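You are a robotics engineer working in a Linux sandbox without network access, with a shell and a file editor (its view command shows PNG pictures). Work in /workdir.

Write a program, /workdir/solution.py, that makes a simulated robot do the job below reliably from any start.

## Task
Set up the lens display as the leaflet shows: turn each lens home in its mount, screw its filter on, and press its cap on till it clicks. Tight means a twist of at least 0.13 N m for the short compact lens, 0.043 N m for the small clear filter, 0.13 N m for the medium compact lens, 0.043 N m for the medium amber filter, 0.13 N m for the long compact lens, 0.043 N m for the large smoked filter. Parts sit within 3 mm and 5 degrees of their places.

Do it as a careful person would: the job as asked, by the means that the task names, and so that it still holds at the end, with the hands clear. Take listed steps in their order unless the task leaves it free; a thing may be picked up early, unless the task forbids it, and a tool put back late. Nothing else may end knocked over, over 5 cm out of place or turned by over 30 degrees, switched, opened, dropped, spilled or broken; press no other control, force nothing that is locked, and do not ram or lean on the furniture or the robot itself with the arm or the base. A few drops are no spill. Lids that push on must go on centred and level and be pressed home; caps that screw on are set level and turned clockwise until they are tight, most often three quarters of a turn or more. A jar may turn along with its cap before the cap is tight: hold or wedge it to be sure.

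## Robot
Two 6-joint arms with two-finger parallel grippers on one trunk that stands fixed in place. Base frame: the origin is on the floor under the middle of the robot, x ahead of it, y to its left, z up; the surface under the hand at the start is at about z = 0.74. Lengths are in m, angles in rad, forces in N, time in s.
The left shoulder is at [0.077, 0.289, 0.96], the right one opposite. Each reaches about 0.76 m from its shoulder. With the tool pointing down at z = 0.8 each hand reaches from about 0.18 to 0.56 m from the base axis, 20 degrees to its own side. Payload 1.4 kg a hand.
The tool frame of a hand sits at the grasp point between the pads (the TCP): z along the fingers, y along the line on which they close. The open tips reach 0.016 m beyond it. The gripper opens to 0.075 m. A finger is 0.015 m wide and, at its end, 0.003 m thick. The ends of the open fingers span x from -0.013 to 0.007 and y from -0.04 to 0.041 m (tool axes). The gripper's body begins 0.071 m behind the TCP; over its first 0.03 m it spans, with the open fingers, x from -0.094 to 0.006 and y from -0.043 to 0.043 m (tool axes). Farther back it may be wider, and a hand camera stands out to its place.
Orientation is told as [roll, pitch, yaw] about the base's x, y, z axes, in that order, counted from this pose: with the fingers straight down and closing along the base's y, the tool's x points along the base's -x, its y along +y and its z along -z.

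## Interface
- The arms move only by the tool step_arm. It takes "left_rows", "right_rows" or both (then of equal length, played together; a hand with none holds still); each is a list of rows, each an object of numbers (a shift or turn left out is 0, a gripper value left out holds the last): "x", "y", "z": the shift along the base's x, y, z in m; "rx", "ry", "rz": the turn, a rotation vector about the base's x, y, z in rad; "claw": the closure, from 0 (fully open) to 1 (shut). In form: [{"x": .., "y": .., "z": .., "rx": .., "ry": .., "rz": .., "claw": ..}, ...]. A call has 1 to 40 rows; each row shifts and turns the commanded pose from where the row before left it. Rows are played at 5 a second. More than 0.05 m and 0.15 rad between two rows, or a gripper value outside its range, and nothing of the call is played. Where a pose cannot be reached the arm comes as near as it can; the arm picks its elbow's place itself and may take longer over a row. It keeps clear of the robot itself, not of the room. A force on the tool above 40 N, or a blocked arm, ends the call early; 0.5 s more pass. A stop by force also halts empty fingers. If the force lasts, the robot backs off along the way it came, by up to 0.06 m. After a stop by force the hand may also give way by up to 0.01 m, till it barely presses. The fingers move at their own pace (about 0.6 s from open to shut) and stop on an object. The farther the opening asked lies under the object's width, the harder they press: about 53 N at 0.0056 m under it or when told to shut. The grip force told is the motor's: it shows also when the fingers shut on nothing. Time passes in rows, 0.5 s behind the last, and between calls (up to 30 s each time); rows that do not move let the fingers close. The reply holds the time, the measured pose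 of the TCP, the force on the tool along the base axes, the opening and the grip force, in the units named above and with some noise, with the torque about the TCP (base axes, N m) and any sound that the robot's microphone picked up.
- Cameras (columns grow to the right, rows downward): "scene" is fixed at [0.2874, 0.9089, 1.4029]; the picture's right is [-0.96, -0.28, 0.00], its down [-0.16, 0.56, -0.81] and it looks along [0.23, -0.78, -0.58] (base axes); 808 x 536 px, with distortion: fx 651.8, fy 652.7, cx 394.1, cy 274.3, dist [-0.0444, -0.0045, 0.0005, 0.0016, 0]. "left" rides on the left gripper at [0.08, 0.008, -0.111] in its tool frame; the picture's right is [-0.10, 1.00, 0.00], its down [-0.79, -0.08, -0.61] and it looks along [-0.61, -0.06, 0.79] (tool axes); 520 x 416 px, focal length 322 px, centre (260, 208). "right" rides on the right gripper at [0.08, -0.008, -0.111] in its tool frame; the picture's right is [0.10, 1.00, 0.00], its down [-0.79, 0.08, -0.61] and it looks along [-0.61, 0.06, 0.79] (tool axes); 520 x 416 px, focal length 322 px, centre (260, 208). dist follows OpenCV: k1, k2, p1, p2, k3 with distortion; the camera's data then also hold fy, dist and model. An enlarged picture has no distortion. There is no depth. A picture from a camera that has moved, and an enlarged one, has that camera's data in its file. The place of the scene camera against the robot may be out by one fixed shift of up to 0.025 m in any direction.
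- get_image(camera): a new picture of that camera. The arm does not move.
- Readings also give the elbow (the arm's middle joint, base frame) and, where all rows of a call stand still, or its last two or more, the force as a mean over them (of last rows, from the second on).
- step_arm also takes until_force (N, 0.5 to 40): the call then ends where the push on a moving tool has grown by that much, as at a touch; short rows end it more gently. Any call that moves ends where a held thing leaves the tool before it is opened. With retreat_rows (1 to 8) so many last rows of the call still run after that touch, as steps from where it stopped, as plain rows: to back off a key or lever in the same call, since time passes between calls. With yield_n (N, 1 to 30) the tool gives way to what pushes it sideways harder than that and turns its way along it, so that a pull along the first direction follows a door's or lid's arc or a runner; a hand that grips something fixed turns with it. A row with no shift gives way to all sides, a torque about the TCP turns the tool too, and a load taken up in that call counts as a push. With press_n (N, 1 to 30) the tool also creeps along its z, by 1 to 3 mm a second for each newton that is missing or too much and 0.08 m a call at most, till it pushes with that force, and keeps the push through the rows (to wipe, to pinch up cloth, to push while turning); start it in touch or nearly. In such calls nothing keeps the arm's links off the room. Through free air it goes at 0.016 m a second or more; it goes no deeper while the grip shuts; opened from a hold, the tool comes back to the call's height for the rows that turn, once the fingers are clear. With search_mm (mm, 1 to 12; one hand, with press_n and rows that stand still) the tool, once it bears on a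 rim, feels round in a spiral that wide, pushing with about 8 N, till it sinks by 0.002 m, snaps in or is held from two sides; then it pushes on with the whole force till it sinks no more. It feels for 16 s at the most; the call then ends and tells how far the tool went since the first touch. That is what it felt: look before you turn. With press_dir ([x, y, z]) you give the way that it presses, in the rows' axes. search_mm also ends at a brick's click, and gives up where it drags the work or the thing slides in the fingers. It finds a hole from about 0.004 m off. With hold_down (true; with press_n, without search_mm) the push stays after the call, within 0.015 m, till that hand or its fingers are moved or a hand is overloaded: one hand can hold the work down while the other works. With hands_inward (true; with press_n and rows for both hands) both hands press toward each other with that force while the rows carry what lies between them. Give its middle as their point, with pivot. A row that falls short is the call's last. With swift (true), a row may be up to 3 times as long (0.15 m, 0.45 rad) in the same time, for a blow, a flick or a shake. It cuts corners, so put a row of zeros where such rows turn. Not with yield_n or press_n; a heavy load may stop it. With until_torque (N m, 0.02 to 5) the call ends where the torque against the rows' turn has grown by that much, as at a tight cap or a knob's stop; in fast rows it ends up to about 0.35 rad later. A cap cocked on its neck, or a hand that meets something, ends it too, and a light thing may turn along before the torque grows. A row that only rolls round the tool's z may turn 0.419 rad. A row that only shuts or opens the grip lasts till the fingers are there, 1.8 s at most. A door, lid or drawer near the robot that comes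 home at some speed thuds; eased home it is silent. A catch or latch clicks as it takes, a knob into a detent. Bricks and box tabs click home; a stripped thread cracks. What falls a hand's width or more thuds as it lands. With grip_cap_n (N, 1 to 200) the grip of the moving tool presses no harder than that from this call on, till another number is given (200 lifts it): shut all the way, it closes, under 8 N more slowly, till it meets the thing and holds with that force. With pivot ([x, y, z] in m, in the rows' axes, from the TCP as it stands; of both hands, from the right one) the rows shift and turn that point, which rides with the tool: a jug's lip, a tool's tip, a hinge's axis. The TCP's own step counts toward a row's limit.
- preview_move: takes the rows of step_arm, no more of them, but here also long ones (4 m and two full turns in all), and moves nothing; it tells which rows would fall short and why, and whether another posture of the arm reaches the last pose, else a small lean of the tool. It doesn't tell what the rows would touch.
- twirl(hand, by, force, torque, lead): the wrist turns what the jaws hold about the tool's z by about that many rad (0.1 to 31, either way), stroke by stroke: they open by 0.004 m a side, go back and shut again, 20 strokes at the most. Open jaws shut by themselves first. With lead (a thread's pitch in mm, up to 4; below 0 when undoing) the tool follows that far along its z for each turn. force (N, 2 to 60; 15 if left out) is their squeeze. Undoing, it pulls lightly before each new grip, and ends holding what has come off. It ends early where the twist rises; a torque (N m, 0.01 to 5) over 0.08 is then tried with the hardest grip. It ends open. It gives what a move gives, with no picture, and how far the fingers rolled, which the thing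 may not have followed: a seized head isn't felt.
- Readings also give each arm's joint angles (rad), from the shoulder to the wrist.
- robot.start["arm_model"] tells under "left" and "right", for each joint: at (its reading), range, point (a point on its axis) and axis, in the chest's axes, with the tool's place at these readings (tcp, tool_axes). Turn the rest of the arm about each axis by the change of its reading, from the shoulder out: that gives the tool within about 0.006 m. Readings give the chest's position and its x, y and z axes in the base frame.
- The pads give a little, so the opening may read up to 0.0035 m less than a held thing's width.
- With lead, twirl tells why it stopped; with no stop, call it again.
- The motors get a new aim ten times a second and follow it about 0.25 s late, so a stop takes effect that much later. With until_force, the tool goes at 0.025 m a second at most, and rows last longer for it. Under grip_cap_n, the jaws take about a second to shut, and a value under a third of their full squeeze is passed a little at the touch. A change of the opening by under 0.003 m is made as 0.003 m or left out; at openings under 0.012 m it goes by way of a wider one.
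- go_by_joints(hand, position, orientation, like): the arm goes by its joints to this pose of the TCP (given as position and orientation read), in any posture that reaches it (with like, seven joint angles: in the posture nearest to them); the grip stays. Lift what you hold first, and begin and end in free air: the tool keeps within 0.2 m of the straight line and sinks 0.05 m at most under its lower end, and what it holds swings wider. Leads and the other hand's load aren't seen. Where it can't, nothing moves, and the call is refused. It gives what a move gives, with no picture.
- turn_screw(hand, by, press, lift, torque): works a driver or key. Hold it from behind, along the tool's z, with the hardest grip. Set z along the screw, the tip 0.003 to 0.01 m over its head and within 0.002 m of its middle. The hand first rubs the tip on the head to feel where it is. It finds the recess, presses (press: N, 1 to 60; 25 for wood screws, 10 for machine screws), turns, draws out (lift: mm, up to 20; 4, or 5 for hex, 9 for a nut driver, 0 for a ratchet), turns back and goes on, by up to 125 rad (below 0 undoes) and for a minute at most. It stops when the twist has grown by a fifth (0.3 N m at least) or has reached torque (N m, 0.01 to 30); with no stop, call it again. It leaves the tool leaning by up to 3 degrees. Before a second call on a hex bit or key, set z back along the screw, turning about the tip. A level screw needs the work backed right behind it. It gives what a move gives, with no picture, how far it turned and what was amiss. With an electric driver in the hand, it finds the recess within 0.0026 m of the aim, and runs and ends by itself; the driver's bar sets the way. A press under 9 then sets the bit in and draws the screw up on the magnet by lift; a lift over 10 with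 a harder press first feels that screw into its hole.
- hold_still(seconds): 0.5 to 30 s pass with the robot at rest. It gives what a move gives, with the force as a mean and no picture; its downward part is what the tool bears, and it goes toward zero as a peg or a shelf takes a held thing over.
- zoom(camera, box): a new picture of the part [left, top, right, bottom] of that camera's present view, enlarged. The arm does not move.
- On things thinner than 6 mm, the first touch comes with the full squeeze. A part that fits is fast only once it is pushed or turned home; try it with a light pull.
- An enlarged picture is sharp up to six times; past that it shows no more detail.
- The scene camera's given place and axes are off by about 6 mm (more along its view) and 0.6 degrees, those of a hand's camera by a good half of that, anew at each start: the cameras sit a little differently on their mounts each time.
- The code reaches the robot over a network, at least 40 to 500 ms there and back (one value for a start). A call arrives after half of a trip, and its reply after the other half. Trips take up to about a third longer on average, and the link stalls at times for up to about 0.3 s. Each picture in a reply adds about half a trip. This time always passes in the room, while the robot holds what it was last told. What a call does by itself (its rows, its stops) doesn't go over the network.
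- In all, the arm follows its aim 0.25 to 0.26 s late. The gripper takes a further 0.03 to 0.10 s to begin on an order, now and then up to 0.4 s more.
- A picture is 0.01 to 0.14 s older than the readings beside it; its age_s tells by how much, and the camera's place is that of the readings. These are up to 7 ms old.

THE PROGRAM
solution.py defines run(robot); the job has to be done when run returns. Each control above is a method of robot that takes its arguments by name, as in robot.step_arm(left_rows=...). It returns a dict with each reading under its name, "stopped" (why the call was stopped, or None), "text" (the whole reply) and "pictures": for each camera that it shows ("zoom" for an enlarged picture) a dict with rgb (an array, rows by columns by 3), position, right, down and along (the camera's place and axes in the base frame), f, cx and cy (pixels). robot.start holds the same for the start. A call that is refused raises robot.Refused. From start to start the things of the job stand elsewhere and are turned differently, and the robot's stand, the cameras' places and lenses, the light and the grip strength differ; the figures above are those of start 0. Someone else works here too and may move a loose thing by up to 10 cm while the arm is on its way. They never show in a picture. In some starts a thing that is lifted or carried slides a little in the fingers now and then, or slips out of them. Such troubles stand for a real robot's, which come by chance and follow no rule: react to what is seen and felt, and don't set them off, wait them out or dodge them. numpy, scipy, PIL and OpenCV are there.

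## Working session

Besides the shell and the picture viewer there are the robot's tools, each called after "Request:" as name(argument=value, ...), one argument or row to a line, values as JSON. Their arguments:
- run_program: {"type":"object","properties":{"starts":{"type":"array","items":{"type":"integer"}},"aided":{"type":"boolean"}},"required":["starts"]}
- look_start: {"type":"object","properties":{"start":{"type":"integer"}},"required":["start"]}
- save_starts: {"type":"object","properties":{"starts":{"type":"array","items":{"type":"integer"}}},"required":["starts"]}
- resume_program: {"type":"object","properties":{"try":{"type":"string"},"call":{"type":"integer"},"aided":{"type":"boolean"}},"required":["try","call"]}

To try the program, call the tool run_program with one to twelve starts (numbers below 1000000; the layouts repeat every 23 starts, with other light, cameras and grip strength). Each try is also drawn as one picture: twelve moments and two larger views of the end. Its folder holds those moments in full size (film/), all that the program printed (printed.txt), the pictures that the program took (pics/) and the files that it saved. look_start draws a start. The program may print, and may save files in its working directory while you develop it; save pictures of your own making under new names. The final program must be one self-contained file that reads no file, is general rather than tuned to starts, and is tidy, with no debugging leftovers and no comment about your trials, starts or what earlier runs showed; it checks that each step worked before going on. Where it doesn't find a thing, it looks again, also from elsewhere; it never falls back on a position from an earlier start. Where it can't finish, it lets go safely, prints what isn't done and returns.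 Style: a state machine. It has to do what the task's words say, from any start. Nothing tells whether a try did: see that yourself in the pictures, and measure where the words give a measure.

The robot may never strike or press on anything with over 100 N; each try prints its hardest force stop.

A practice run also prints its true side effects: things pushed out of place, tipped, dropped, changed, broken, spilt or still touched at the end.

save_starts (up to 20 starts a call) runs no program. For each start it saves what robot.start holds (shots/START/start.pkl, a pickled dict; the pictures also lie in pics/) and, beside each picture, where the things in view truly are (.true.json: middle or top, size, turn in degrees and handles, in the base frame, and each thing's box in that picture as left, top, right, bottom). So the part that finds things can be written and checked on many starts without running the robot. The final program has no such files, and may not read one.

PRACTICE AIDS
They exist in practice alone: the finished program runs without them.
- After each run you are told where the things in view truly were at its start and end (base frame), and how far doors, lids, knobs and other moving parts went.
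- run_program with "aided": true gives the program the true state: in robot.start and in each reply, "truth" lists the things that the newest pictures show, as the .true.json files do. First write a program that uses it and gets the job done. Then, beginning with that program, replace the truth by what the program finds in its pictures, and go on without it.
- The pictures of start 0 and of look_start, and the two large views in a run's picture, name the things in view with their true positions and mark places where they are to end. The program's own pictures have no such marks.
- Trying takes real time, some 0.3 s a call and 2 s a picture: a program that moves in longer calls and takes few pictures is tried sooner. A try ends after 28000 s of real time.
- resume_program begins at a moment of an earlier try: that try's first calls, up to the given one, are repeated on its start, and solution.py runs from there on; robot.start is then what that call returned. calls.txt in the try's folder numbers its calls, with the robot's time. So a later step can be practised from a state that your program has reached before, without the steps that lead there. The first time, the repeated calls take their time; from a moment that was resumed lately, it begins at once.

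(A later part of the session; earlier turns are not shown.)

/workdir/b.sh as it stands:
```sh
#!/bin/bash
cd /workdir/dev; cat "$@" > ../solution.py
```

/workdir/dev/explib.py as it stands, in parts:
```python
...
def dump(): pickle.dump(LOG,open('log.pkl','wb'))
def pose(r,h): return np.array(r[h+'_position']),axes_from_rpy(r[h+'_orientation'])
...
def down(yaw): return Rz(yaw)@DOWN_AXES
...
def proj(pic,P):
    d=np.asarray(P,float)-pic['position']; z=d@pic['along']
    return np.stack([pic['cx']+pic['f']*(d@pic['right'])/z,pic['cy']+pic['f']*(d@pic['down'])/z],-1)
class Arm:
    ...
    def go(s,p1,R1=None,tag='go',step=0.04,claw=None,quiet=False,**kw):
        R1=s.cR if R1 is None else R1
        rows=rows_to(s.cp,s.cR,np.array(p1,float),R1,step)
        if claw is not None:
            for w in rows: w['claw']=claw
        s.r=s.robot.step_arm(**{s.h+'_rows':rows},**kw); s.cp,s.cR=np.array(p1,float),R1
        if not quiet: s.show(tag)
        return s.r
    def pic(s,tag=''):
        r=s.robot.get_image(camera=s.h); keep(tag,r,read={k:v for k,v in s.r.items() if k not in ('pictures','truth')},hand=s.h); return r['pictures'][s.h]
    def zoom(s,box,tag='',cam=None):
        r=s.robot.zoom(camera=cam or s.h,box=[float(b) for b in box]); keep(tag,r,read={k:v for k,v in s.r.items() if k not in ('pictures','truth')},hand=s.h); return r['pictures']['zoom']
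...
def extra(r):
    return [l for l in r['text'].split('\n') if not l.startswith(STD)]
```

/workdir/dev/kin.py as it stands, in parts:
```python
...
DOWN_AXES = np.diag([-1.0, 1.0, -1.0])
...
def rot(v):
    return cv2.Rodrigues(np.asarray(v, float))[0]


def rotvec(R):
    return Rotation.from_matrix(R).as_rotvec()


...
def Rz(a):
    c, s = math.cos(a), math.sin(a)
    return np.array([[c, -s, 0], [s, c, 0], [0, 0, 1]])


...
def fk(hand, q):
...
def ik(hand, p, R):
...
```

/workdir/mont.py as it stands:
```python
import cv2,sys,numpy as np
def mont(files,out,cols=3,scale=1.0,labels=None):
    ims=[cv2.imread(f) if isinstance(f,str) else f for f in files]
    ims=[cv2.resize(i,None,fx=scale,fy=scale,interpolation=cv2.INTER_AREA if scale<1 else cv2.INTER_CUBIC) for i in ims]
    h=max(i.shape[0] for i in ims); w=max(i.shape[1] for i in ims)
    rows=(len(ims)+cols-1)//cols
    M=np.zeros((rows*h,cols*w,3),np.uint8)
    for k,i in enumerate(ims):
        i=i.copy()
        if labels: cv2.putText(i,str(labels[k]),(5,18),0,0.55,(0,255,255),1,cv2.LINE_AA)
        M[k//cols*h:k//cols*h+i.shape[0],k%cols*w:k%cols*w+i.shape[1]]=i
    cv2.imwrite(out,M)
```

Request:
run_program(
  starts=[0,1,2],
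)

```text
start 0: the program ran to its end; ended at 217 s after 164 calls; force stops 0; side effects: none; picture: runs/006_start0/film.png
truly, at the start (base frame, m): lens display rail middle [0.382, 0.076, 0.752], turned 2.0 degrees; short compact lens middle [0.513, 0.229, 0.76], turned 151.0 degrees; small clear filter middle [0.485, -0.248, 0.759], turned -85.0 degrees; small pinch cap middle [0.503, -0.138, 0.759], turned -80.0 degrees; medium compact lens middle [0.601, 0.127, 0.767], turned -83.0 degrees; medium amber filter middle [0.393, -0.117, 0.759], turned -65.0 degrees; medium pinch cap middle [0.549, -0.203, 0.759], turned -66.0 degrees; long compact lens middle [0.75, 0.514, 0.769], turned -56.0 degrees; large smoked filter middle [0.439, -0.182, 0.759], turned -45.0 degrees; large pinch cap middle [0.457, -0.072, 0.759], turned -52.0 degrees; filter board middle [0.471, -0.16, 0.747], turned -55.0 degrees; lens holder middle [0.535, 0.42, 0.747], turned -122.0 degrees
truly, at the end (base frame, m): lens display rail middle [0.382, 0.076, 0.752], turned 2.0 degrees; short compact lens middle [0.513, 0.229, 0.76], turned 151.0 degrees; small clear filter middle [0.485, -0.248, 0.759], turned -85.0 degrees; small pinch cap middle [0.503, -0.138, 0.759], turned -80.0 degrees; medium compact lens middle [0.601, 0.127, 0.767], turned -83.0 degrees; medium amber filter middle [0.393, -0.117, 0.759], turned -65.0 degrees; medium pinch cap middle [0.549, -0.203, 0.759], turned -66.0 degrees; long compact lens middle [0.75, 0.514, 0.769], turned -56.0 degrees; large smoked filter middle [0.439, -0.182, 0.759], turned -45.0 degrees; large pinch cap middle [0.457, -0.072, 0.759], turned -52.0 degrees; filter board middle [0.471, -0.16, 0.747],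 turned -55.0 degrees; lens holder middle [0.535, 0.42, 0.747], turned -122.0 degrees
4] sd [0.04 0.08 0.22 0.33 0.06 0.11]
left [41. 42. 60. 67. 98. -5.] b [-0.06  0.25 -0.08  0.14 -0.04 -0.15] d [0.21 0.9  0.31 0.31 0.39 0.24] sd [0.06 0.11 0.23 0.17 0.1  0.09]
left [20. 20. 94. 64. 89. 41.] b [-0.13  0.07 -0.14  0.35 -0.01 -0.09] d [0.18 0.56 0.38 0.42 0.36 0.28] sd [0.1  0.08 0.13 0.15 0.08 0.1 ]
left [ 27.  -1. 122.  40.  80.  55.] b [-0.06  0.01 -0.15  0.27 -0.01 -0.1 ] d [0.2  0.56 0.4  0.41 0.4  0.24] sd [0.04 0.08 0.12 0.1  0.07 0.11]
left [  4. -19. 137.  36.  79. -39.] b [ 0.03 -0.11 -0.19  0.51  0.06 -0.12] d [0.15 0.28 0.51 0.54 0.26 0.26] sd [0.05 0.06 0.08 0.04 0.07 0.09]
left [-5. 44. 69. 49. 74. 53.] b [-0.04 -0.14  0.3   0.04 -0.05 -0.16] d [0.15 0.95 0.1  0.45 0.37 0.27] sd [0.06 0.11 0.13 0.11 0.12 0.08]
left [ 33.  14. 106.  54.  89. -13.] b [ 0.01 -0.01 -0.18  0.36 -0.16 -0.09] d [0.28 0.71 0.39 0.38 0.38 0.29] sd [0.04 0.12 0.13 0.09 0.08 0.1 ]
left [ 33.  51.  48.  78. 100.  56.] b [-0.07 -0.04 -0.08  0.12  0.04 -0.21] d [ 0.24  0.57 -0.13  0.48  0.25  0.47] sd [0.04 0.25 0.47 0.12 0.06 0.1 ]
right [ 60.  20. 102.  56.  98. -39.] b [ 0.01 -0.05  0.26 -0.09  0.   -0.09] d [0.3  0.81 0.36 0.27 0.48 0.45] sd [0.05 0.05 0.09 0.07 0.08 0.15]
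right [ 16.  22. 101.  22.  83. -38.] b [-0.07  0.09  0.32 -0.32  0.01 -0.11] d [0.26 0.82 0.39 0.5  0.4  0.3 ] sd [0.05 0.04 0.11 0.1  0.07 0.05]
right [  2.  12. 111.  46. 101.  -8.] b [-0.22  0.11  0.09 -0.06 -0.05 -0.28] d [0.25 0.61 0.53 0.33 0.52 0.35] sd [0.01 0.04 0.11 0.11 0.07 0.09]
right [ 15.  11. 114.  44.  90.  33.] b [-0.3   0.11  0.    0.15 -0.05 -0.31] d [0.17 0.67 0.39 0.4  0.46 0.42] sd [0.06 0.04 0.11 0.09 0.11 0.15]
right [ 53.  17. 105.  38. 103.  21.] b [-0.04 -0.08  0.37 -0.1   0.17  0.  ] d [0.35 0.79 0.45 0.32 0.57 0.43] sd [0.04 0.05 0.11 0.05 0.08 0.1 ]
right [49. 39. 67. 60. 92. 18.] b [-0.13 -0.22  0.82 -0.42 -0.01 -0.09] d [0.27 0.99 0.36 0.24 0.45 0.53] sd [0.04 0.14 0.22 0.23 0.11 0.04]
right [37. 30. 82. 66. 91. -0.] b [-0.1  -0.19  0.6  -0.32 -0.01 -0.1 ] d [0.26 0.8  0.32 0.36 0.44 0.45] sd [0.06 0.09 0.12 0.09 0.07 0.07]
right [-4. 47. 62. 63. 73. 79.] b [-0.13  0.25  0.32 -0.25  0.02 -0.19] d [0.21 0.76 0.42 0.19 0.57 0.37] sd [0.03 0.1  0.2  0.18 0.09 0.07]
right [ -2.  38.  74.  72. 121.  60.] b [-0.08  0.08  0.5  -0.41  0.08  0.  ] d [0.22 0.73 0.39 0.26 0.61 0.41] sd [0.02 0.09 0.2  0.18 0.06 0.13]
right [ 11.   6. 110.  58. 102.   1.] b [-0.23  0.07  0.3  -0.25 -0.11 -0.43] d [0.22 0.61 0.5  0.35 0.43 0.43] sd [0.04 0.09 0.06 0.06 0.06 0.07]

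start 1: the program ran to its end; ended at 218 s after 164 calls; force stops 0; side effects: none; picture: runs/006_start1/film.png
truly, at the start (base frame, m): lens display rail middle [0.567, 0.031, 0.752], turned 125.0 degrees; short compact lens middle [0.402, 0.322, 0.76], turned 156.0 degrees; small clear filter middle [0.487, -0.404, 0.759], turned -102.0 degrees; small pinch cap middle [0.538, -0.304, 0.759], turned -97.0 degrees; medium compact lens middle [0.688, 0.483, 0.767], turned 142.0 degrees; medium amber filter middle [0.439, -0.251, 0.759], turned -82.0 degrees; medium pinch cap middle [0.562, -0.38, 0.759], turned -83.0 degrees; long compact lens middle [0.641, 0.272, 0.769], turned -130.0 degrees; large smoked filter middle [0.463, -0.327, 0.759], turned -62.0 degrees; large pinch cap middle [0.513, -0.228, 0.759], turned -69.0 degrees; filter board middle [0.5, -0.316, 0.747], turned -72.0 degrees; lens holder middle [0.591, 0.331, 0.747], turned -133.0 degrees
truly, at the end (base frame, m): lens display rail middle [0.567, 0.031, 0.752], turned 125.0 degrees; short compact lens middle [0.402, 0.322, 0.76], turned 156.0 degrees; small clear filter middle [0.487, -0.404, 0.759], turned -102.0 degrees; small pinch cap middle [0.538, -0.304, 0.759], turned -97.0 degrees; medium compact lens middle [0.688, 0.483, 0.767], turned 142.0 degrees; medium amber filter middle [0.439, -0.251, 0.759], turned -82.0 degrees; medium pinch cap middle [0.562, -0.38, 0.759], turned -83.0 degrees; long compact lens middle [0.641, 0.272, 0.769], turned -130.0 degrees; large smoked filter middle [0.463, -0.327, 0.759], turned -62.0 degrees; large pinch cap middle [0.513, -0.228, 0.759], turned -69.0 degrees; filter board middle [0.5, -0.316, 0.747], turned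 -72.0 degrees; lens holder middle [0.591, 0.331, 0.747], turned -133.0 degrees
5] sd [0.03 0.11 0.15 0.2  0.06 0.08]
left [41. 42. 60. 67. 98. -5.] b [ 0.05 -0.09  0.25 -0.04 -0.04  0.01] d [0.18 0.74 0.31 0.17 0.43 0.38] sd [0.03 0.15 0.17 0.17 0.1  0.1 ]
left [20. 20. 94. 64. 89. 41.] b [-0.03 -0.09  0.    0.29  0.07 -0.04] d [0.24 0.61 0.51 0.46 0.55 0.45] sd [0.05 0.05 0.1  0.1  0.06 0.09]
left [ 27.  -1. 122.  40.  80.  55.] b [-0.01 -0.19 -0.03  0.51  0.2  -0.06] d [0.25 0.47 0.49 0.35 0.31 0.18] sd [0.11 0.09 0.17 0.05 0.04 0.1 ]
left [  4. -19. 137.  36.  79. -39.] b [-0.04 -0.27 -0.13  0.55  0.09 -0.09] d [0.21 0.17 0.51 0.53 0.35 0.23] sd [0.12 0.07 0.1  0.09 0.12 0.11]
left [-5. 44. 69. 49. 74. 53.] b [ 0.02 -0.34  0.29  0.19  0.18  0.12] d [0.26 0.82 0.52 0.34 0.37 0.44] sd [0.05 0.09 0.12 0.17 0.06 0.13]
left [ 33.  14. 106.  54.  89. -13.] b [-0.01 -0.24  0.08  0.26 -0.04  0.01] d [0.16 0.73 0.34 0.25 0.32 0.51] sd [0.06 0.04 0.09 0.05 0.05 0.07]
left [ 33.  51.  48.  78. 100.  56.] b [ 0.   -0.07  0.19 -0.1   0.02 -0.01] d [ 0.2   0.59 -0.    0.41  0.34  0.38] sd [0.06 0.23 0.31 0.19 0.04 0.07]
right [ 60.  20. 102.  56.  98. -39.] b [-0.15 -0.19  0.5  -0.3  -0.08 -0.14] d [0.34 0.73 0.37 0.31 0.5  0.5 ] sd [0.07 0.1  0.09 0.13 0.11 0.09]
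right [ 16.  22. 101.  22.  83. -38.] b [-0.24  0.15  0.15 -0.18 -0.17 -0.14] d [0.18 0.85 0.39 0.51 0.2  0.47] sd [0.03 0.04 0.08 0.1  0.08 0.11]
right [  2.  12. 111.  46. 101.  -8.] b [-0.32  0.2   0.11 -0.18 -0.03 -0.28] d [0.32 0.67 0.37 0.41 0.4  0.29] sd [0.05 0.06 0.08 0.07 0.09 0.09]
right [ 15.  11. 114.  44.  90.  33.] b [-0.28  0.07  0.12  0.04  0.11 -0.34] d [0.23 0.65 0.45 0.36 0.31 0.35] sd [0.09 0.05 0.08 0.04 0.08 0.09]
right [ 53.  17. 105.  38. 103.  21.] b [-0.2  -0.32  0.86 -0.47  0.01 -0.12] d [0.26 0.64 0.37 0.27 0.33 0.38] sd [0.05 0.07 0.11 0.14 0.1  0.13]
right [49. 39. 67. 60. 92. 18.] b [-0.09 -0.31  0.75 -0.35  0.1  -0.13] d [0.27 0.76 0.52 0.42 0.38 0.44] sd [0.09 0.05 0.11 0.08 0.09 0.06]
right [37. 30. 82. 66. 91. -0.] b [-0.28 -0.3   0.8  -0.53 -0.02 -0.12] d [0.33 0.71 0.43 0.36 0.2  0.35] sd [0.06 0.09 0.08 0.06 0.05 0.07]
right [-4. 47. 62. 63. 73. 79.] b [-0.24  0.08  0.36 -0.33  0.13 -0.15] d [0.3  0.93 0.34 0.19 0.44 0.35] sd [0.04 0.13 0.23 0.18 0.07 0.13]
right [ -2.  38.  74.  72. 121.  60.] b [-0.19 -0.01  0.5  -0.58  0.11 -0.12] d [0.18 0.6  0.26 0.48 0.47 0.46] sd [0.05 0.05 0.14 0.13 0.09 0.07]
right [ 11.   6. 110.  58. 102.   1.] b [-0.31 -0.14  0.55 -0.54  0.01 -0.32] d [0.44 0.58 0.57 0.36 0.44 0.28] sd [0.03 0.08 0.09 0.04 0.06 0.09]

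start 2: the program ran to its end; ended at 184 s after 164 calls; force stops 0; side effects: none; picture: runs/006_start2/film.png
truly, at the start (base frame, m): lens display rail middle [0.427, 0.17, 0.752], turned 152.0 degrees; short compact lens middle [0.648, 0.399, 0.76], turned -88.0 degrees; small clear filter middle [0.558, -0.193, 0.759], turned -67.0 degrees; small pinch cap middle [0.542, -0.083, 0.759], turned -62.0 degrees; medium compact lens middle [0.454, 0.461, 0.767], turned -150.0 degrees; medium amber filter middle [0.431, -0.097, 0.759], turned -47.0 degrees; medium pinch cap middle [0.605, -0.131, 0.759], turned -48.0 degrees; long compact lens middle [0.637, 0.285, 0.769], turned -113.0 degrees; large smoked filter middle [0.495, -0.145, 0.759], turned -27.0 degrees; large pinch cap middle [0.478, -0.034, 0.759], turned -34.0 degrees; lens holder middle [0.535, 0.42, 0.747], turned -122.0 degrees; filter board middle [0.518, -0.114, 0.747], turned -37.0 degrees; leaflet middle [0.802, 0.206, 0.873], turned -92.0 degrees
truly, at the end (base frame, m): lens display rail middle [0.427, 0.17, 0.752], turned 152.0 degrees; short compact lens middle [0.648, 0.399, 0.76], turned -88.0 degrees; small clear filter middle [0.558, -0.193, 0.759], turned -67.0 degrees; small pinch cap middle [0.542, -0.083, 0.759], turned -62.0 degrees; medium compact lens middle [0.454, 0.461, 0.767], turned -150.0 degrees; medium amber filter middle [0.431, -0.097, 0.759], turned -47.0 degrees; medium pinch cap middle [0.605, -0.131, 0.759], turned -48.0 degrees; long compact lens middle [0.637, 0.285, 0.769], turned -113.0 degrees; large smoked filter middle [0.495, -0.145, 0.759], turned -27.0 degrees; large pinch cap middle [0.478, -0.034, 0.759], turned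 -34.0 degrees; filter board middle [0.518, -0.114, 0.747], turned -37.0 degrees; lens holder middle [0.535, 0.42, 0.747], turned -122.0 degrees
1] sd [0.05 0.13 0.19 0.19 0.07 0.11]
left [41. 42. 60. 67. 98. -5.] b [-0.06  0.15  0.    0.06 -0.01 -0.03] d [0.25 1.15 0.16 0.14 0.33 0.46] sd [0.07 0.11 0.32 0.25 0.03 0.07]
left [20. 20. 94. 64. 89. 41.] b [-0.1   0.2  -0.21  0.35  0.01 -0.05] d [0.27 0.71 0.54 0.19 0.32 0.4 ] sd [0.04 0.09 0.13 0.08 0.06 0.08]
left [ 27.  -1. 122.  40.  80.  55.] b [-0.06  0.05  0.01  0.25 -0.03 -0.12] d [0.28 0.48 0.47 0.36 0.42 0.31] sd [0.13 0.07 0.06 0.12 0.1  0.04]
left [  4. -19. 137.  36.  79. -39.] b [-0.04 -0.17  0.03  0.44  0.04 -0.07] d [0.15 0.36 0.69 0.2  0.36 0.6 ] sd [0.09 0.07 0.09 0.05 0.11 0.15]
left [-5. 44. 69. 49. 74. 53.] b [-0.01 -0.09  0.11  0.09  0.07  0.08] d [ 0.26  1.03 -0.14  0.7   0.46  0.13] sd [0.05 0.07 0.2  0.15 0.13 0.03]
left [ 33.  14. 106.  54.  89. -13.] b [-0.02 -0.07  0.21  0.   -0.04  0.1 ] d [0.23 0.76 0.34 0.22 0.41 0.45] sd [0.06 0.12 0.1  0.11 0.06 0.09]
left [ 33.  51.  48.  78. 100.  56.] b [-0.01  0.18  0.05 -0.09 -0.   -0.01] d [0.37 0.9  0.1  0.29 0.32 0.42] sd [0.03 0.15 0.28 0.15 0.03 0.05]
right [ 60.  20. 102.  56.  98. -39.] b [-0.01 -0.19  0.25 -0.05 -0.08  0.06] d [0.22 0.81 0.27 0.29 0.42 0.38] sd [0.05 0.1  0.06 0.11 0.12 0.1 ]
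right [ 16.  22. 101.  22.  83. -38.] b [-0.    0.08  0.38 -0.31  0.1  -0.04] d [0.35 0.93 0.35 0.4  0.55 0.22] sd [0.05 0.06 0.06 0.12 0.12 0.06]
right [  2.  12. 111.  46. 101.  -8.] b [-0.14  0.13  0.19 -0.15 -0.   -0.14] d [0.17 0.53 0.56 0.33 0.47 0.4 ] sd [0.07 0.09 0.12 0.06 0.04 0.08]
right [ 15.  11. 114.  44.  90.  33.] b [-0.23  0.07  0.33 -0.33  0.08 -0.22] d [0.24 0.73 0.43 0.27 0.39 0.25] sd [0.07 0.05 0.08 0.09 0.08 0.07]
right [ 53.  17. 105.  38. 103.  21.] b [-0.08 -0.05  0.23 -0.12  0.16 -0.12] d [0.41 0.66 0.39 0.17 0.57 0.11] sd [0.03 0.09 0.12 0.17 0.06 0.12]
right [49. 39. 67. 60. 92. 18.] b [-0.15  0.01  0.38 -0.2   0.15 -0.04] d [0.12 0.66 0.74 0.37 0.51 0.43] sd [0.03 0.11 0.14 0.08 0.07 0.09]
right [37. 30. 82. 66. 91. -0.] b [-0.23 -0.34  0.98 -0.52  0.04 -0.28] d [0.23 0.67 0.55 0.12 0.39 0.26] sd [0.07 0.1  0.12 0.07 0.06 0.12]
right [-4. 47. 62. 63. 73. 79.] b [-0.22  0.18  0.4  -0.29 -0.07 -0.19] d [0.3  0.8  0.47 0.19 0.47 0.26] sd [0.05 0.1  0.28 0.15 0.06 0.07]
right [ -2.  38.  74.  72. 121.  60.] b [-0.1   0.13  0.3  -0.24  0.1  -0.02] d [0.3  0.59 0.04 0.45 0.44 0.24] sd [0.05 0.09 0.14 0.09 0.09 0.05]
right [ 11.   6. 110.  58. 102.   1.] b [-0.26  0.06  0.51 -0.55 -0.04 -0.28] d [0.25 0.57 0.55 0.31 0.54 0.27] sd [0.04 0.11 0.12 0.11 0.07 0.13]
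```

```bash
cd /workdir/dev; cat > e4.py <<'E'
def run(robot):
    L=Arm(robot,'left'); Rr=Arm(robot,'right')
    sc=robot.start['pictures']['scene']
    def look(A,half=60,off=(0,0,0.04)):
        p,R=pose(A.r,A.h); u=proj(sc,p+off); A.zoom([u[0]-half*1.5,u[1]-half,u[0]+half*1.5,u[1]+half],cam='scene')
    for R in (down(0.25), rot([0.6,0,0])@down(0.0), down(-1.3)):
        L.go([0.45,0.36,0.88],R,quiet=True); look(L,90,(0,0,0.06))
    L.go([0.45,0.36,0.88],rot([0.6,0,0])@down(0.0),claw=0.0,quiet=True); look(L,40,(0,0,0.015))
    L.go([0.40,0.2,0.92],down(0.0),quiet=True)
    L.zoom([100,120,420,376]); L.zoom([215,140,305,212]); 
    L.go(L.cp,claw=1,quiet=True);L.r=robot.hold_still(seconds=0.5); L.zoom([215,140,305,212]); L.go(L.cp,claw=0,quiet=True);L.r=robot.hold_still(seconds=0.5);  L.zoom([300,140,390,212])
    dump()
E
/workdir/b.sh kin.py explib.py e4.py
```

```text
(no output)
```

Request:
run_program(
  starts=[0],
)

```text
start 0: the program ran to its end; ended at 20 s after 17 calls; force stops 0; side effects: none; picture: runs/007_start0/film.png
truly, at the start (base frame, m): lens display rail middle [0.382, 0.076, 0.752], turned 2.0 degrees; short compact lens middle [0.513, 0.229, 0.76], turned 151.0 degrees; small clear filter middle [0.485, -0.248, 0.759], turned -85.0 degrees; small pinch cap middle [0.503, -0.138, 0.759], turned -80.0 degrees; medium compact lens middle [0.601, 0.127, 0.767], turned -83.0 degrees; medium amber filter middle [0.393, -0.117, 0.759], turned -65.0 degrees; medium pinch cap middle [0.549, -0.203, 0.759], turned -66.0 degrees; long compact lens middle [0.75, 0.514, 0.769], turned -56.0 degrees; large smoked filter middle [0.439, -0.182, 0.759], turned -45.0 degrees; large pinch cap middle [0.457, -0.072,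 0.759], turned -52.0 degrees; filter board middle [0.471, -0.16, 0.747], turned -55.0 degrees; lens holder middle [0.535, 0.42, 0.747], turned -122.0 degrees
truly, at the end (base frame, m): lens display rail middle [0.382, 0.076, 0.752], turned 2.0 degrees; short compact lens middle [0.513, 0.229, 0.76], turned 151.0 degrees; small clear filter middle [0.485, -0.248, 0.759], turned -85.0 degrees; small pinch cap middle [0.503, -0.138, 0.759], turned -80.0 degrees; medium compact lens middle [0.601, 0.127, 0.767], turned -83.0 degrees; medium amber filter middle [0.393, -0.117, 0.759], turned -65.0 degrees; medium pinch cap middle [0.549, -0.203, 0.759], turned -66.0 degrees; long compact lens middle [0.75, 0.514, 0.769], turned -56.0 degrees; large smoked filter middle [0.439, -0.182, 0.759], turned -45.0 degrees; large pinch cap middle [0.457, -0.072, 0.759], turned -52.0 degrees; filter board middle [0.471, -0.16, 0.747], turned -55.0 degrees; lens holder middle [0.535, 0.42, 0.747], turned -122.0 degrees; leaflet middle [0.816, 0.066, 0.873], turned -94.0 degrees
```

```bash
cd /workdir; python3 -c "
from mont import *
import pickle,sys
sys.path.append('dev')
exec(open('dev/kin.py').read()+open('dev/explib.py').read())
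L=pickle.load(open('runs/007_start0/log.pkl','rb'))
ims=[]
for l in L:
    p=l['pictures']['zoom']; im=cv2.LUT(p['rgb'][...,::-1].copy(),((np.arange(256)/255)**0.6*255).astype(np.uint8))
    t,R=pose(l['read'],'left'); g=l['read']['left_finger_gap']/2
    for sy in (-1,1):
      for z in (0.016,0,-0.02,-0.04,-0.071):
        u=proj(p,t+R@[0,sy*g,z]); cv2.circle(im,(int(u[0]),int(u[1])),2,(0,0,255),-1)
    ims.append(im)
mont(ims[:4],'v/a.png',2,0.85)
mont(ims[4:],'v/b.png',4,0.8)
"
```

```text
(no output)
```

View /workdir/v/a.png

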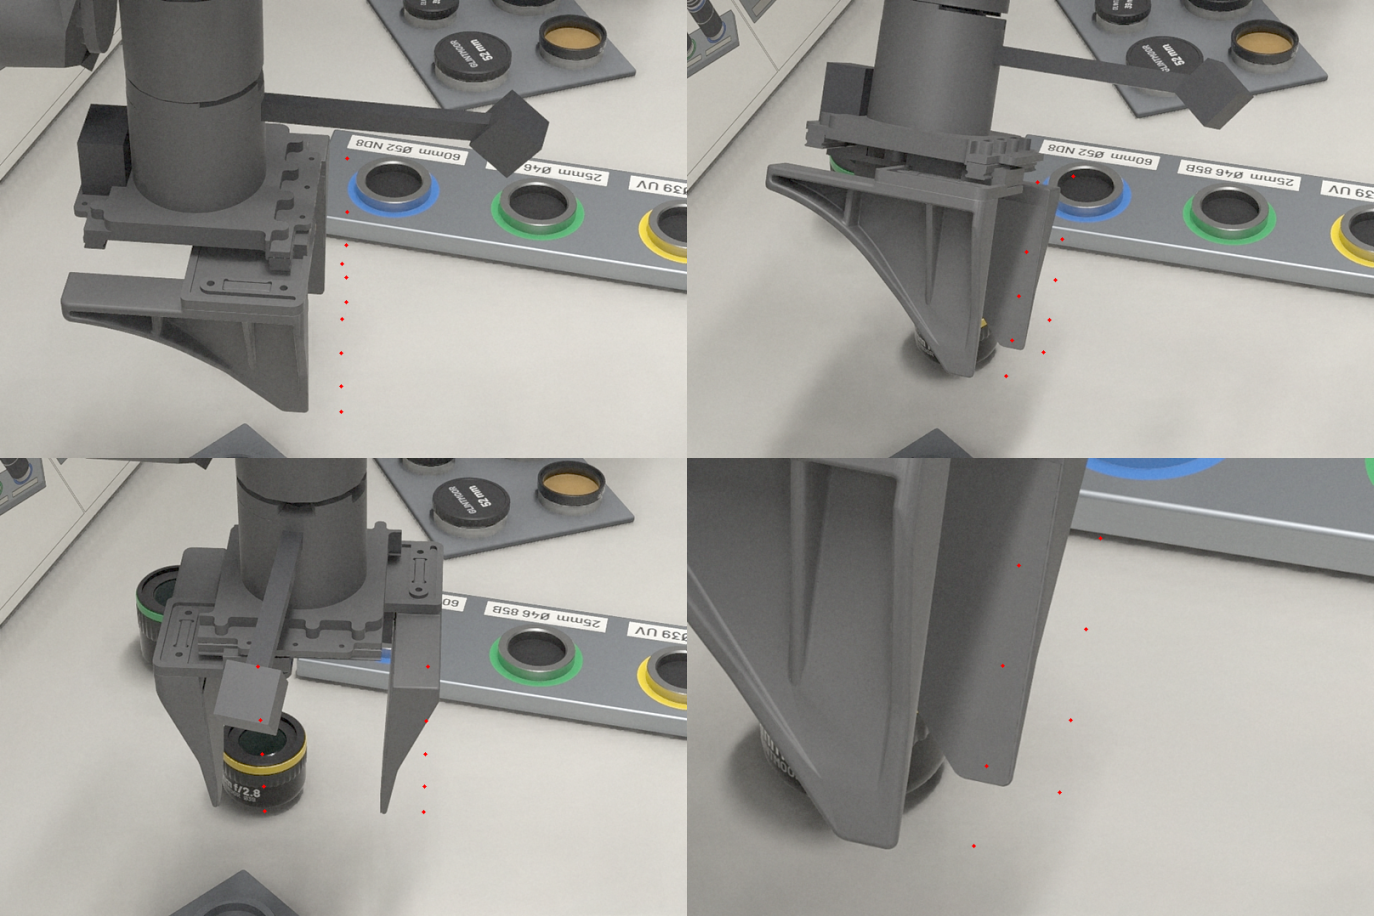

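View /workdir/v/b.png

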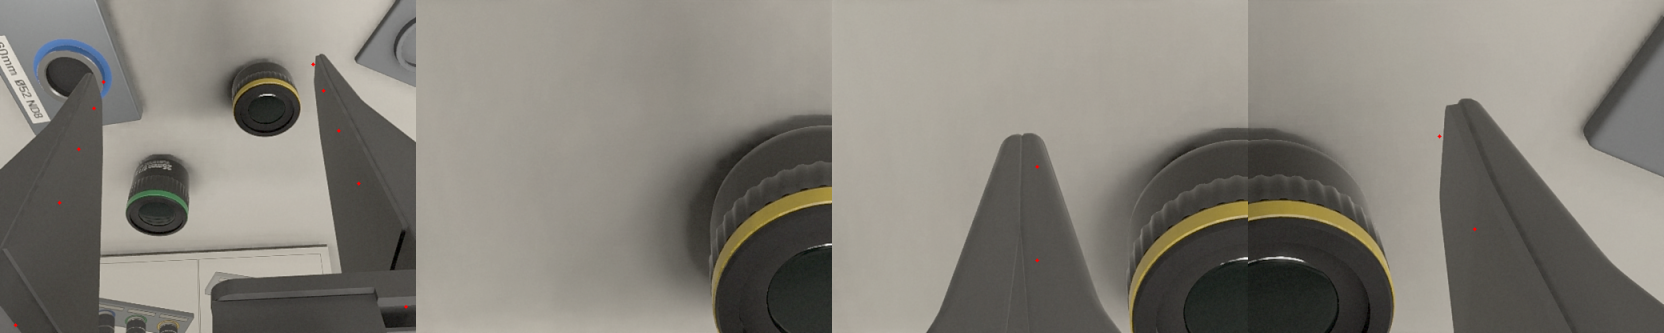

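```bash
cd /workdir/dev; cat >> explib.py <<'E'
DEAD=np.radians([0.25,0.75,0.42,0.35,0.42,0.36])
class FineArm(Arm):
    def __init__(s,robot,h,dq=np.zeros(6),cmd=None):
        super().__init__(robot,h); s.dq=np.radians(dq); s.lash=np.zeros(6)
        if cmd is not None: s.cp,s.cR=cmd
    def q(s): return ik(s.h,*pose(s.r,s.h))
    def true(s): return fk(s.h,s.q()+s.dq)
    def qgo(s,qc,step=0.04,**kw):
        q0=s.q(); c0=ik(s.h,s.cp,s.cR)
        s.go(*fk(s.h,qc),quiet=True,step=step,**kw)
        m=s.q()-q0; s.lash=np.clip(s.lash+qc-c0-m,-DEAD,DEAD); big=np.abs(m)>0.004
        s.lash[big]=(np.sign(m)*DEAD)[big]
    def to(s,p,R,n=1,tol=0.0007,step=0.04,**kw):
        p=np.array(p,float); qt=ik(s.h,p,R)-s.dq
        for i in range(n):
            e=qt-s.q(); want=np.where(np.abs(e)>0.0015,np.sign(e)*DEAD,s.lash*0.5)
            d=np.where(np.abs(e)>0.0015,e,0)+(want-s.lash)*(1 if i==0 else 0.8)
            s.qgo(ik(s.h,s.cp,s.cR)+d,step,**kw)
            tp,tR=s.true(); err=tp-p
            print('  to',i,(err*1000).round(1),np.degrees(rotvec(tR@R.T)).round(1),np.degrees(qt-s.q()).round(2))
            if np.linalg.norm(err[:2])<tol and abs(err[2])<2*tol: break
    def do(s,tag,name='step_arm',rows=None,**kw):
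        if name=='step_arm': s.r=s.robot.step_arm(**{s.h+'_rows':rows},**kw)
        elif name=='hold_still': s.r=s.robot.hold_still(**kw)
        else: s.r=getattr(s.robot,name)(hand=s.h,**kw)
        s.say(tag)
    def say(s,tag):
        r=s.r;h=s.h;p,R=s.true()
        print(tag,'t',r['clock'],'p',p,'rot',np.degrees(rotvec(R@DOWN_AXES.T)).round(1),'F',r[h+'_ft_force'],'T',r[h+'_wrist_torque'],'gap',r[h+'_finger_gap'],r[h+'_grasp_force'],r['stopped'],extra(r))
    def truth(s,*names):
        r=s.robot.get_image(camera='scene')
        for t in r['truth']:
            if any(n in t['name'] for n in names): print('   truth',t['name'],t['centre'],t['yaw'],t['tilt'],t['foot_top_z'])
DQ0={'left':[-0.19,-0.48,0.75,-0.51,-0.68,-3.92],'right':[-0.08,0,0.57,-0.36,0.23,0.23]}
E
cat > e5.py <<'E'
def run(robot):
    L=FineArm(robot,'left',DQ0['left'])
    R=down(-0.15)
    L.to([0.513,0.229,0.84],R,3); L.pic()
    L.to([0.513,0.229,0.775],R,4); L.pic()
    L.do('grip',rows=[{'claw':1}],grip_cap_n=20); L.pic()
    L.to([0.513,0.229,0.83],R,1); L.say('lifted'); L.zoom([160,120,360,280])
    R=down(-0.75)
    m=np.array([0.382,0.076,0])+Rz(math.radians(2))@[-0.0929,0.009,0]
    L.to(m+[0,0,0.84],R,2); L.pic()
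    L.to(m+[0,0,0.805],R,6); L.pic(); L.zoom([160,60,360,220]); L.truth('short','rail')
    print(m)
    L.do('press',rows=[{}]*5,press_n=5,search_mm=4); L.truth('short','rail'); L.pic()
    for i in range(3):
        L.do('twirl','twirl',by=3,force=15,lead=1.0); L.truth('short','rail'); L.pic()
    dump()
E
/workdir/b.sh kin.py explib.py e5.py
```

```text
(no output)
```

Request:
run_program(
  starts=[0],
  aided=true,
)

```text
start 0: the program ran to its end; ended at 79 s after 32 calls; force stops 0; side effects: none; picture: runs/008_start0/film.png
truly, at the start (base frame, m): lens display rail middle [0.382, 0.076, 0.752], turned 2.0 degrees; short compact lens middle [0.513, 0.229, 0.76], turned 151.0 degrees; small clear filter middle [0.485, -0.248, 0.759], turned -85.0 degrees; small pinch cap middle [0.503, -0.138, 0.759], turned -80.0 degrees; medium compact lens middle [0.601, 0.127, 0.767], turned -83.0 degrees; medium amber filter middle [0.393, -0.117, 0.759], turned -65.0 degrees; medium pinch cap middle [0.549, -0.203, 0.759], turned -66.0 degrees; long compact lens middle [0.75, 0.514, 0.769], turned -56.0 degrees; large smoked filter middle [0.439, -0.182, 0.759], turned -45.0 degrees; large pinch cap middle [0.457, -0.072, 0.759], turned -52.0 degrees; filter board middle [0.471, -0.16, 0.747], turned -55.0 degrees; lens holder middle [0.535, 0.42, 0.747], turned -122.0 degrees
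truly, at the end (base frame, m): lens display rail middle [0.382, 0.076, 0.752], turned 2.0 degrees; short compact lens middle [0.293, 0.186, 0.76], turned 27.0 degrees; small clear filter middle [0.485, -0.248, 0.759], turned -85.0 degrees; small pinch cap middle [0.503, -0.138, 0.759], turned -80.0 degrees; medium compact lens middle [0.601, 0.127, 0.767], turned -83.0 degrees; medium amber filter middle [0.393, -0.117, 0.759], turned -65.0 degrees; medium pinch cap middle [0.549, -0.203, 0.759], turned -66.0 degrees; long compact lens middle [0.75, 0.514, 0.769], turned -56.0 degrees; large smoked filter middle [0.439, -0.182, 0.759], turned -45.0 degrees; large pinch cap middle [0.457, -0.072, 0.759], turned -52.0 degrees; filter board middle [0.471, -0.16, 0.747], turned -55.0 degrees; lens holder middle [0.535, 0.42, 0.747], turned -122.0 degrees
0 [-0.4 -2.   1.4] [-0.1 -0.2  0.1] [-0.19  0.41 -0.44  0.23  0.11 -0.25]
  to 1 [-2.   0.4 -1.8] [ 0.   0.5 -0.3] [-0.01 -0.18 -0.16 -0.15  0.04  0.34]
  to 2 [ 1.5 -0.9 -0.5] [-0.1 -0.2  0.3] [-0.01 -0.28  0.47  0.01  0.11 -0.35]
  to 3 [-0.7  0.4 -1.4] [ 0.2  0.3 -0.1] [-0.03 -0.35  0.29 -0.28 -0.14  0.09]
grip t 11.9 p [0.5118 0.2306 0.7729] rot [ 0.2  0.2 -8.9] F [-1.1, 0.6, -2.2] T [-0.01, -0.02, -0.04] gap 0.0496 15.8 None []
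  to 0 [ 3.4 -1.4 -5.2] [-0.3 -0.4  0.5] [ 0.02 -0.76  0.37  0.89  0.26 -0.43]
lifted t 13.5 p [0.5164 0.2276 0.8248] rot [-0.3 -0.5 -8.1] F [4.0, -0.4, -2.4] T [-0.01, 0.0, 0.04] gap 0.0496 15.8 None []
  to 0 [-0.5  0.9  1.3] [-0.2 -0.1 -1.1] [-0.04  0.5  -0.37  0.08  0.11  1.06]
  to 1 [-2.  -0.4  0.6] [0.  0.  0.5] [-0.2   0.24 -0.23 -0.06  0.02 -0.66]
  to 0 [ 0.3 -0.3  0.8] [ 0.1 -0.2 -0.1] [-0.09  0.08  0.1  -0.12 -0.17 -0.02]
   truth lens display rail [0.382, 0.076, 0.752] 2.0 0 [0.74, 0.764]
   truth short compact lens [0.292, 0.079, 0.795] 117.0 1 [0.774, 0.815]
[0.2888 0.0818 0.    ]
press t 37.3 p [0.2905 0.0806 0.7944] rot [  1.7   5.3 -42.9] F [-3.0, 2.0, 4.2] T [0.07, 0.01, 0.0] gap 0.0496 16.1 None ['the left tool went since the first touch: [0.0019, -0.0001, -0.0004]']
   truth lens display rail [0.382, 0.076, 0.752] 2.0 0 [0.74, 0.764]
   truth short compact lens [0.294, 0.08, 0.784] 116.0 4 [0.762, 0.806]
twirl t 71.8 p [0.2933 0.0766 0.7929] rot [  0.9   0.9 -22.4] F [-0.5, 0.3, 0.3] T [-0.02, 0.01, -0.02] gap 0.0002 0.1 the grip shut on nothing ['fingers rolled: 1.745', 'strokes: 2', 'stopped: the grip shut on nothing']
   truth lens display rail [0.382, 0.076, 0.752] 2.0 0 [0.74, 0.764]
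   truth short compact lens [0.293, 0.186, 0.76] 27.0 180 [0.74, 0.78]
twirl t 74.7 p [0.2933 0.0766 0.7929] rot [  0.9   0.9 -22.4] F [0.4, -1.4, 0.9] T [-0.02, -0.01, -0.01] gap 0.0002 0.1 the jaws are shut, and hold nothing ['fingers rolled: 0.0', 'strokes: 0', 'stopped: the jaws are shut, and hold nothing']
   truth lens display rail [0.382, 0.076, 0.752] 2.0 0 [0.74, 0.764]
   truth short compact lens [0.293, 0.186, 0.76] 27.0 180 [0.74, 0.78]
twirl t 77.7 p [0.2933 0.0766 0.7929] rot [  0.9   0.9 -22.4] F [-0.9, -0.9, 0.5] T [-0.02, -0.03, 0.0] gap 0.0002 0.1 the jaws are shut, and hold nothing ['fingers rolled: 0.0', 'strokes: 0', 'stopped: the jaws are shut, and hold nothing']
   truth lens display rail [0.382, 0.076, 0.752] 2.0 0 [0.74, 0.764]
   truth short compact lens [0.293, 0.186, 0.76] 27.0 180 [0.74, 0.78]
```

```bash
cd /workdir; head -c 2600 runs/008_start0/printed.txt; cat > vl.py <<'E'
from mont import *
import pickle,sys,glob
run=sys.argv[1]; d=sorted(glob.glob(f'runs/{run}*'))[0]
fs=sorted(glob.glob(d+'/pics/*.png'))
sel=sys.argv[2] if len(sys.argv)>2 else 'left,right,zoom'
fs=[f for f in fs if any(k in f for k in sel.split(',')) and '000_' not in f]
if len(sys.argv)>3: fs=eval('fs['+sys.argv[3]+']')
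ims=[cv2.LUT(cv2.imread(f),((np.arange(256)/255)**0.7*255).astype(np.uint8)) for f in fs]
mont(ims,'v/a.png',4,float(sys.argv[4]) if len(sys.argv)>4 else 0.75,[f.split('/')[-1][:-4] for f in fs])
E
python3 vl.py 008
```

```text
  to 0 [1.6 0.5 0.1] [ 0.2 -0.3 -0. ] [-0.   -0.12  0.3   0.11 -0.24  0.  ]
  to 1 [-2.1 -0.7 -0.8] [-0.3  0.5 -0.1] [-0.01 -0.02 -0.24 -0.22  0.33  0.06]
  to 2 [ 0.5  0.6 -0.3] [ 0.1 -0.1 -0.1] [ 0.03 -0.05  0.04  0.08 -0.11  0.09]
  to 0 [-0.4 -2.   1.4] [-0.1 -0.2  0.1] [-0.19  0.41 -0.44  0.23  0.11 -0.25]
  to 1 [-2.   0.4 -1.8] [ 0.   0.5 -0.3] [-0.01 -0.18 -0.16 -0.15  0.04  0.34]
  to 2 [ 1.5 -0.9 -0.5] [-0.1 -0.2  0.3] [-0.01 -0.28  0.47  0.01  0.11 -0.35]
  to 3 [-0.7  0.4 -1.4] [ 0.2  0.3 -0.1] [-0.03 -0.35  0.29 -0.28 -0.14  0.09]
grip t 11.9 p [0.5118 0.2306 0.7729] rot [ 0.2  0.2 -8.9] F [-1.1, 0.6, -2.2] T [-0.01, -0.02, -0.04] gap 0.0496 15.8 None []
  to 0 [ 3.4 -1.4 -5.2] [-0.3 -0.4  0.5] [ 0.02 -0.76  0.37  0.89  0.26 -0.43]
lifted t 13.5 p [0.5164 0.2276 0.8248] rot [-0.3 -0.5 -8.1] F [4.0, -0.4, -2.4] T [-0.01, 0.0, 0.04] gap 0.0496 15.8 None []
  to 0 [-0.5  0.9  1.3] [-0.2 -0.1 -1.1] [-0.04  0.5  -0.37  0.08  0.11  1.06]
  to 1 [-2.  -0.4  0.6] [0.  0.  0.5] [-0.2   0.24 -0.23 -0.06  0.02 -0.66]
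  to 0 [ 0.3 -0.3  0.8] [ 0.1 -0.2 -0.1] [-0.09  0.08  0.1  -0.12 -0.17 -0.02]
   truth lens display rail [0.382, 0.076, 0.752] 2.0 0 [0.74, 0.764]
   truth short compact lens [0.292, 0.079, 0.795] 117.0 1 [0.774, 0.815]
[0.2888 0.0818 0.    ]
press t 37.3 p [0.2905 0.0806 0.7944] rot [  1.7   5.3 -42.9] F [-3.0, 2.0, 4.2] T [0.07, 0.01, 0.0] gap 0.0496 16.1 None ['the left tool went since the first touch: [0.0019, -0.0001, -0.0004]']
   truth lens display rail [0.382, 0.076, 0.752] 2.0 0 [0.74, 0.764]
   truth short compact lens [0.294, 0.08, 0.784] 116.0 4 [0.762, 0.806]
twirl t 71.8 p [0.2933 0.0766 0.7929] rot [  0.9   0.9 -22.4] F [-0.5, 0.3, 0.3] T [-0.02, 0.01, -0.02] gap 0.0002 0.1 the grip shut on nothing ['fingers rolled: 1.745', 'strokes: 2', 'stopped: the grip shut on nothing']
   truth lens display rail [0.382, 0.076, 0.752] 2.0 0 [0.74, 0.764]
   truth short compact lens [0.293, 0.186, 0.76] 27.0 180 [0.74, 0.78]
twirl t 74.7 p [0.2933 0.0766 0.7929] rot [  0.9   0.9 -22.4] F [0.4, -1.4, 0.9] T [-0.02, -0.01, -0.01] gap 0.0002 0.1 the jaws are shut, and hold nothing ['fingers rolled: 0.0', 'strokes: 0', 'stopped: the jaws are shut, and hold nothing']
   truth lens display rail [0.382, 0.076, 0.752] 2.0 0 [0.74, 0.764]
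   truth short compact lens [0.293, 0.186, 0.76] 27.0 180 [0.74, 0.78]
twirl t 77.7 p [0.2933 0.0766 0.7929] rot [  0.9   0.9 -22.4] F [-0.9, -0.9, 0.5] T [-0.02, -0.03, 0.0] gap 0.0002 0.1 the jaws are shut, and hold nothing ['fingers rolled: 0.0', 'strokes: 0', 'stopped: the jaws are shut, and hold nothing']
 
```

View /workdir/v/a.png

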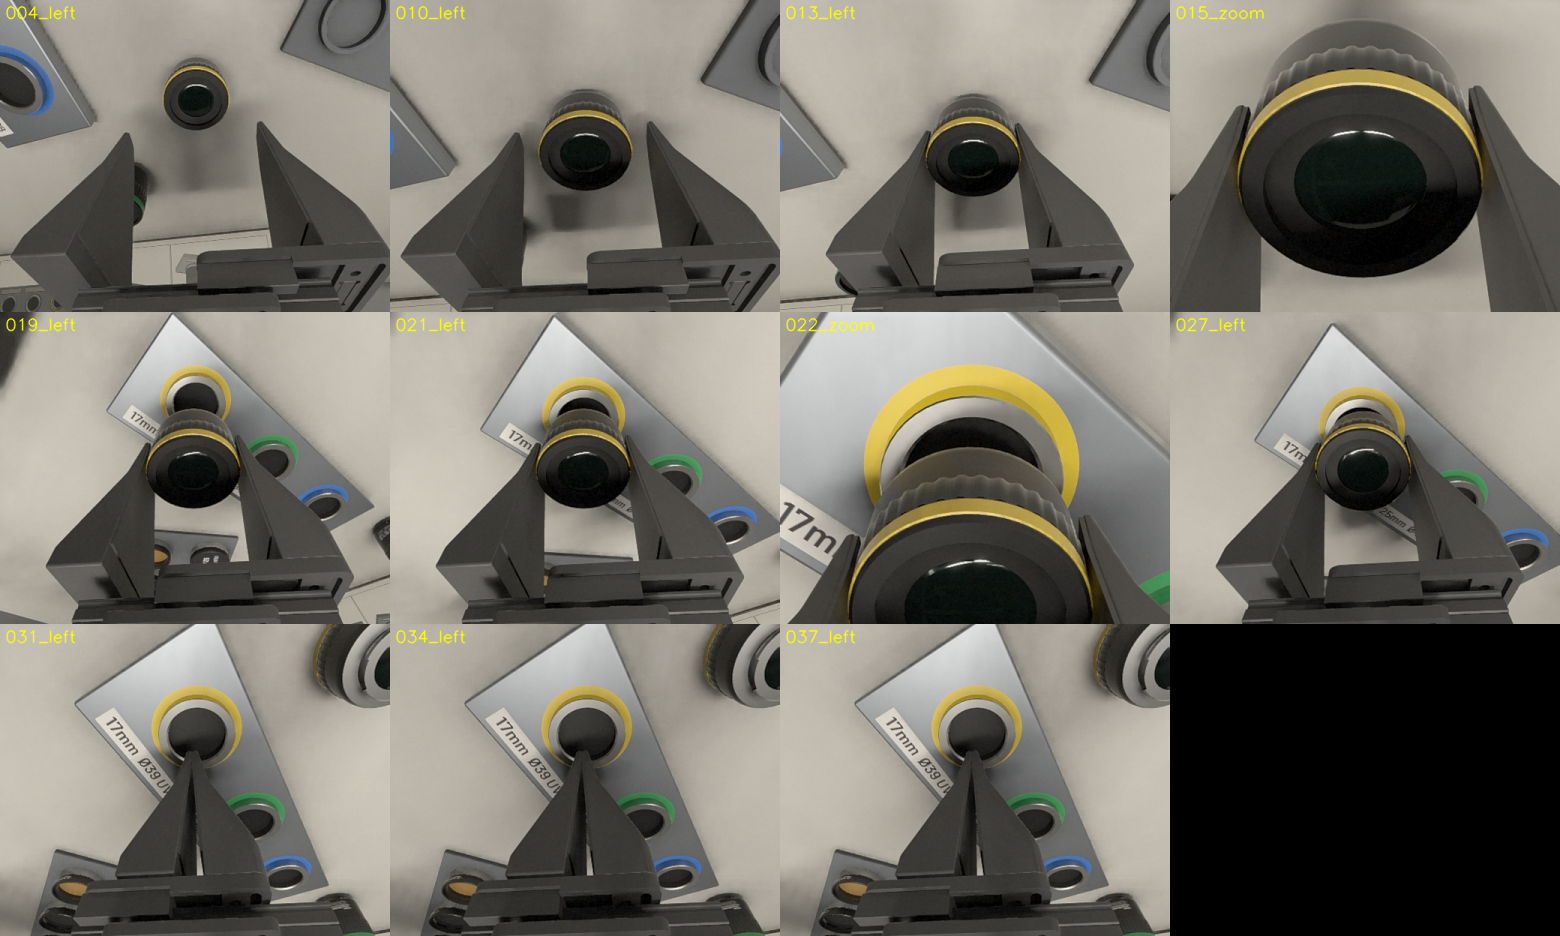

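```bash
cd /workdir/dev; cat > e6.py <<'E'
def run(robot):
    L=FineArm(robot,'left',DQ0['left'])
    L.go(L.cp+[0,0,0.05],claw=0,quiet=True)
    def look(P,half):
        p=L.pic(); t,R=L.true(); t0,R0=pose(L.r,'left'); Q=t0+R0@R.T@(np.array(P)-t); u=proj(p,Q); L.zoom([u[0]-half*1.25,u[1]-half,u[0]+half*1.25,u[1]+half])
    L.go([0.325,0.186,0.83],down(-0.2),quiet=True); look([0.293,0.186,0.775],75)
    L.go([0.295,0.186,0.835],rot([0,-0.35,0])@down(-0.2),quiet=True); look([0.293,0.186,0.775],60)
    L.go([0.295,0.082,0.80],rot([0,-0.3,0])@down(-0.2),quiet=True); look([0.289,0.082,0.764],60)
    sc=robot.get_image(camera='scene')['pictures']['scene']; u=proj(sc,[0.293+0.015,0.186,0.765]); L.zoom([u[0]-60,u[1]-40,u[0]+60,u[1]+40],cam='scene')
    dump()
E
/workdir/b.sh kin.py explib.py e6.py
```

```text
(no output)
```

Request:
resume_program(
  try="008_start0",
  call=30,
)

```text
start 0: the program ran to its end; ended at 86 s after 12 calls; force stops 0; side effects: none; picture: runs/009_start0/film.png
truly, at the start (base frame, m): lens display rail middle [0.382, 0.076, 0.752], turned 2.0 degrees; short compact lens middle [0.513, 0.229, 0.76], turned 151.0 degrees; small clear filter middle [0.485, -0.248, 0.759], turned -85.0 degrees; small pinch cap middle [0.503, -0.138, 0.759], turned -80.0 degrees; medium compact lens middle [0.601, 0.127, 0.767], turned -83.0 degrees; medium amber filter middle [0.393, -0.117, 0.759], turned -65.0 degrees; medium pinch cap middle [0.549, -0.203, 0.759], turned -66.0 degrees; long compact lens middle [0.75, 0.514, 0.769], turned -56.0 degrees; large smoked filter middle [0.439, -0.182, 0.759], turned -45.0 degrees; large pinch cap middle [0.457, -0.072, 0.759], turned -52.0 degrees; filter board middle [0.471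, -0.16, 0.747], turned -55.0 degrees; lens holder middle [0.535, 0.42, 0.747], turned -122.0 degrees
truly, at the end (base frame, m): lens display rail middle [0.382, 0.076, 0.752], turned 2.0 degrees; short compact lens middle [0.293, 0.186, 0.76], turned 27.0 degrees; small clear filter middle [0.485, -0.248, 0.759], turned -85.0 degrees; small pinch cap middle [0.503, -0.138, 0.759], turned -80.0 degrees; medium compact lens middle [0.601, 0.127, 0.767], turned -83.0 degrees; medium amber filter middle [0.393, -0.117, 0.759], turned -65.0 degrees; medium pinch cap middle [0.549, -0.203, 0.759], turned -66.0 degrees; long compact lens middle [0.75, 0.514, 0.769], turned -56.0 degrees; large smoked filter middle [0.439, -0.182, 0.759], turned -45.0 degrees; large pinch cap middle [0.457, -0.072, 0.759], turned -52.0 degrees; filter board middle [0.471, -0.16, 0.747], turned -55.0 degrees; lens holder middle [0.535, 0.42, 0.747], turned -122.0 degrees
```

```bash
cd /workdir; python3 vl.py 009 zoom -4: 0.9; tail -12 runs/009*/calls.txt
```

```text
31 78.8 s step_arm
32 80.2 s step_arm
33 80.4 s get_image
34 80.8 s zoom
35 82.3 s step_arm
36 82.5 s get_image
37 82.9 s zoom
38 84.3 s step_arm
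39 84.6 s get_image
40 84.9 s zoom
41 85.3 s get_image
42 85.7 s zoom
```

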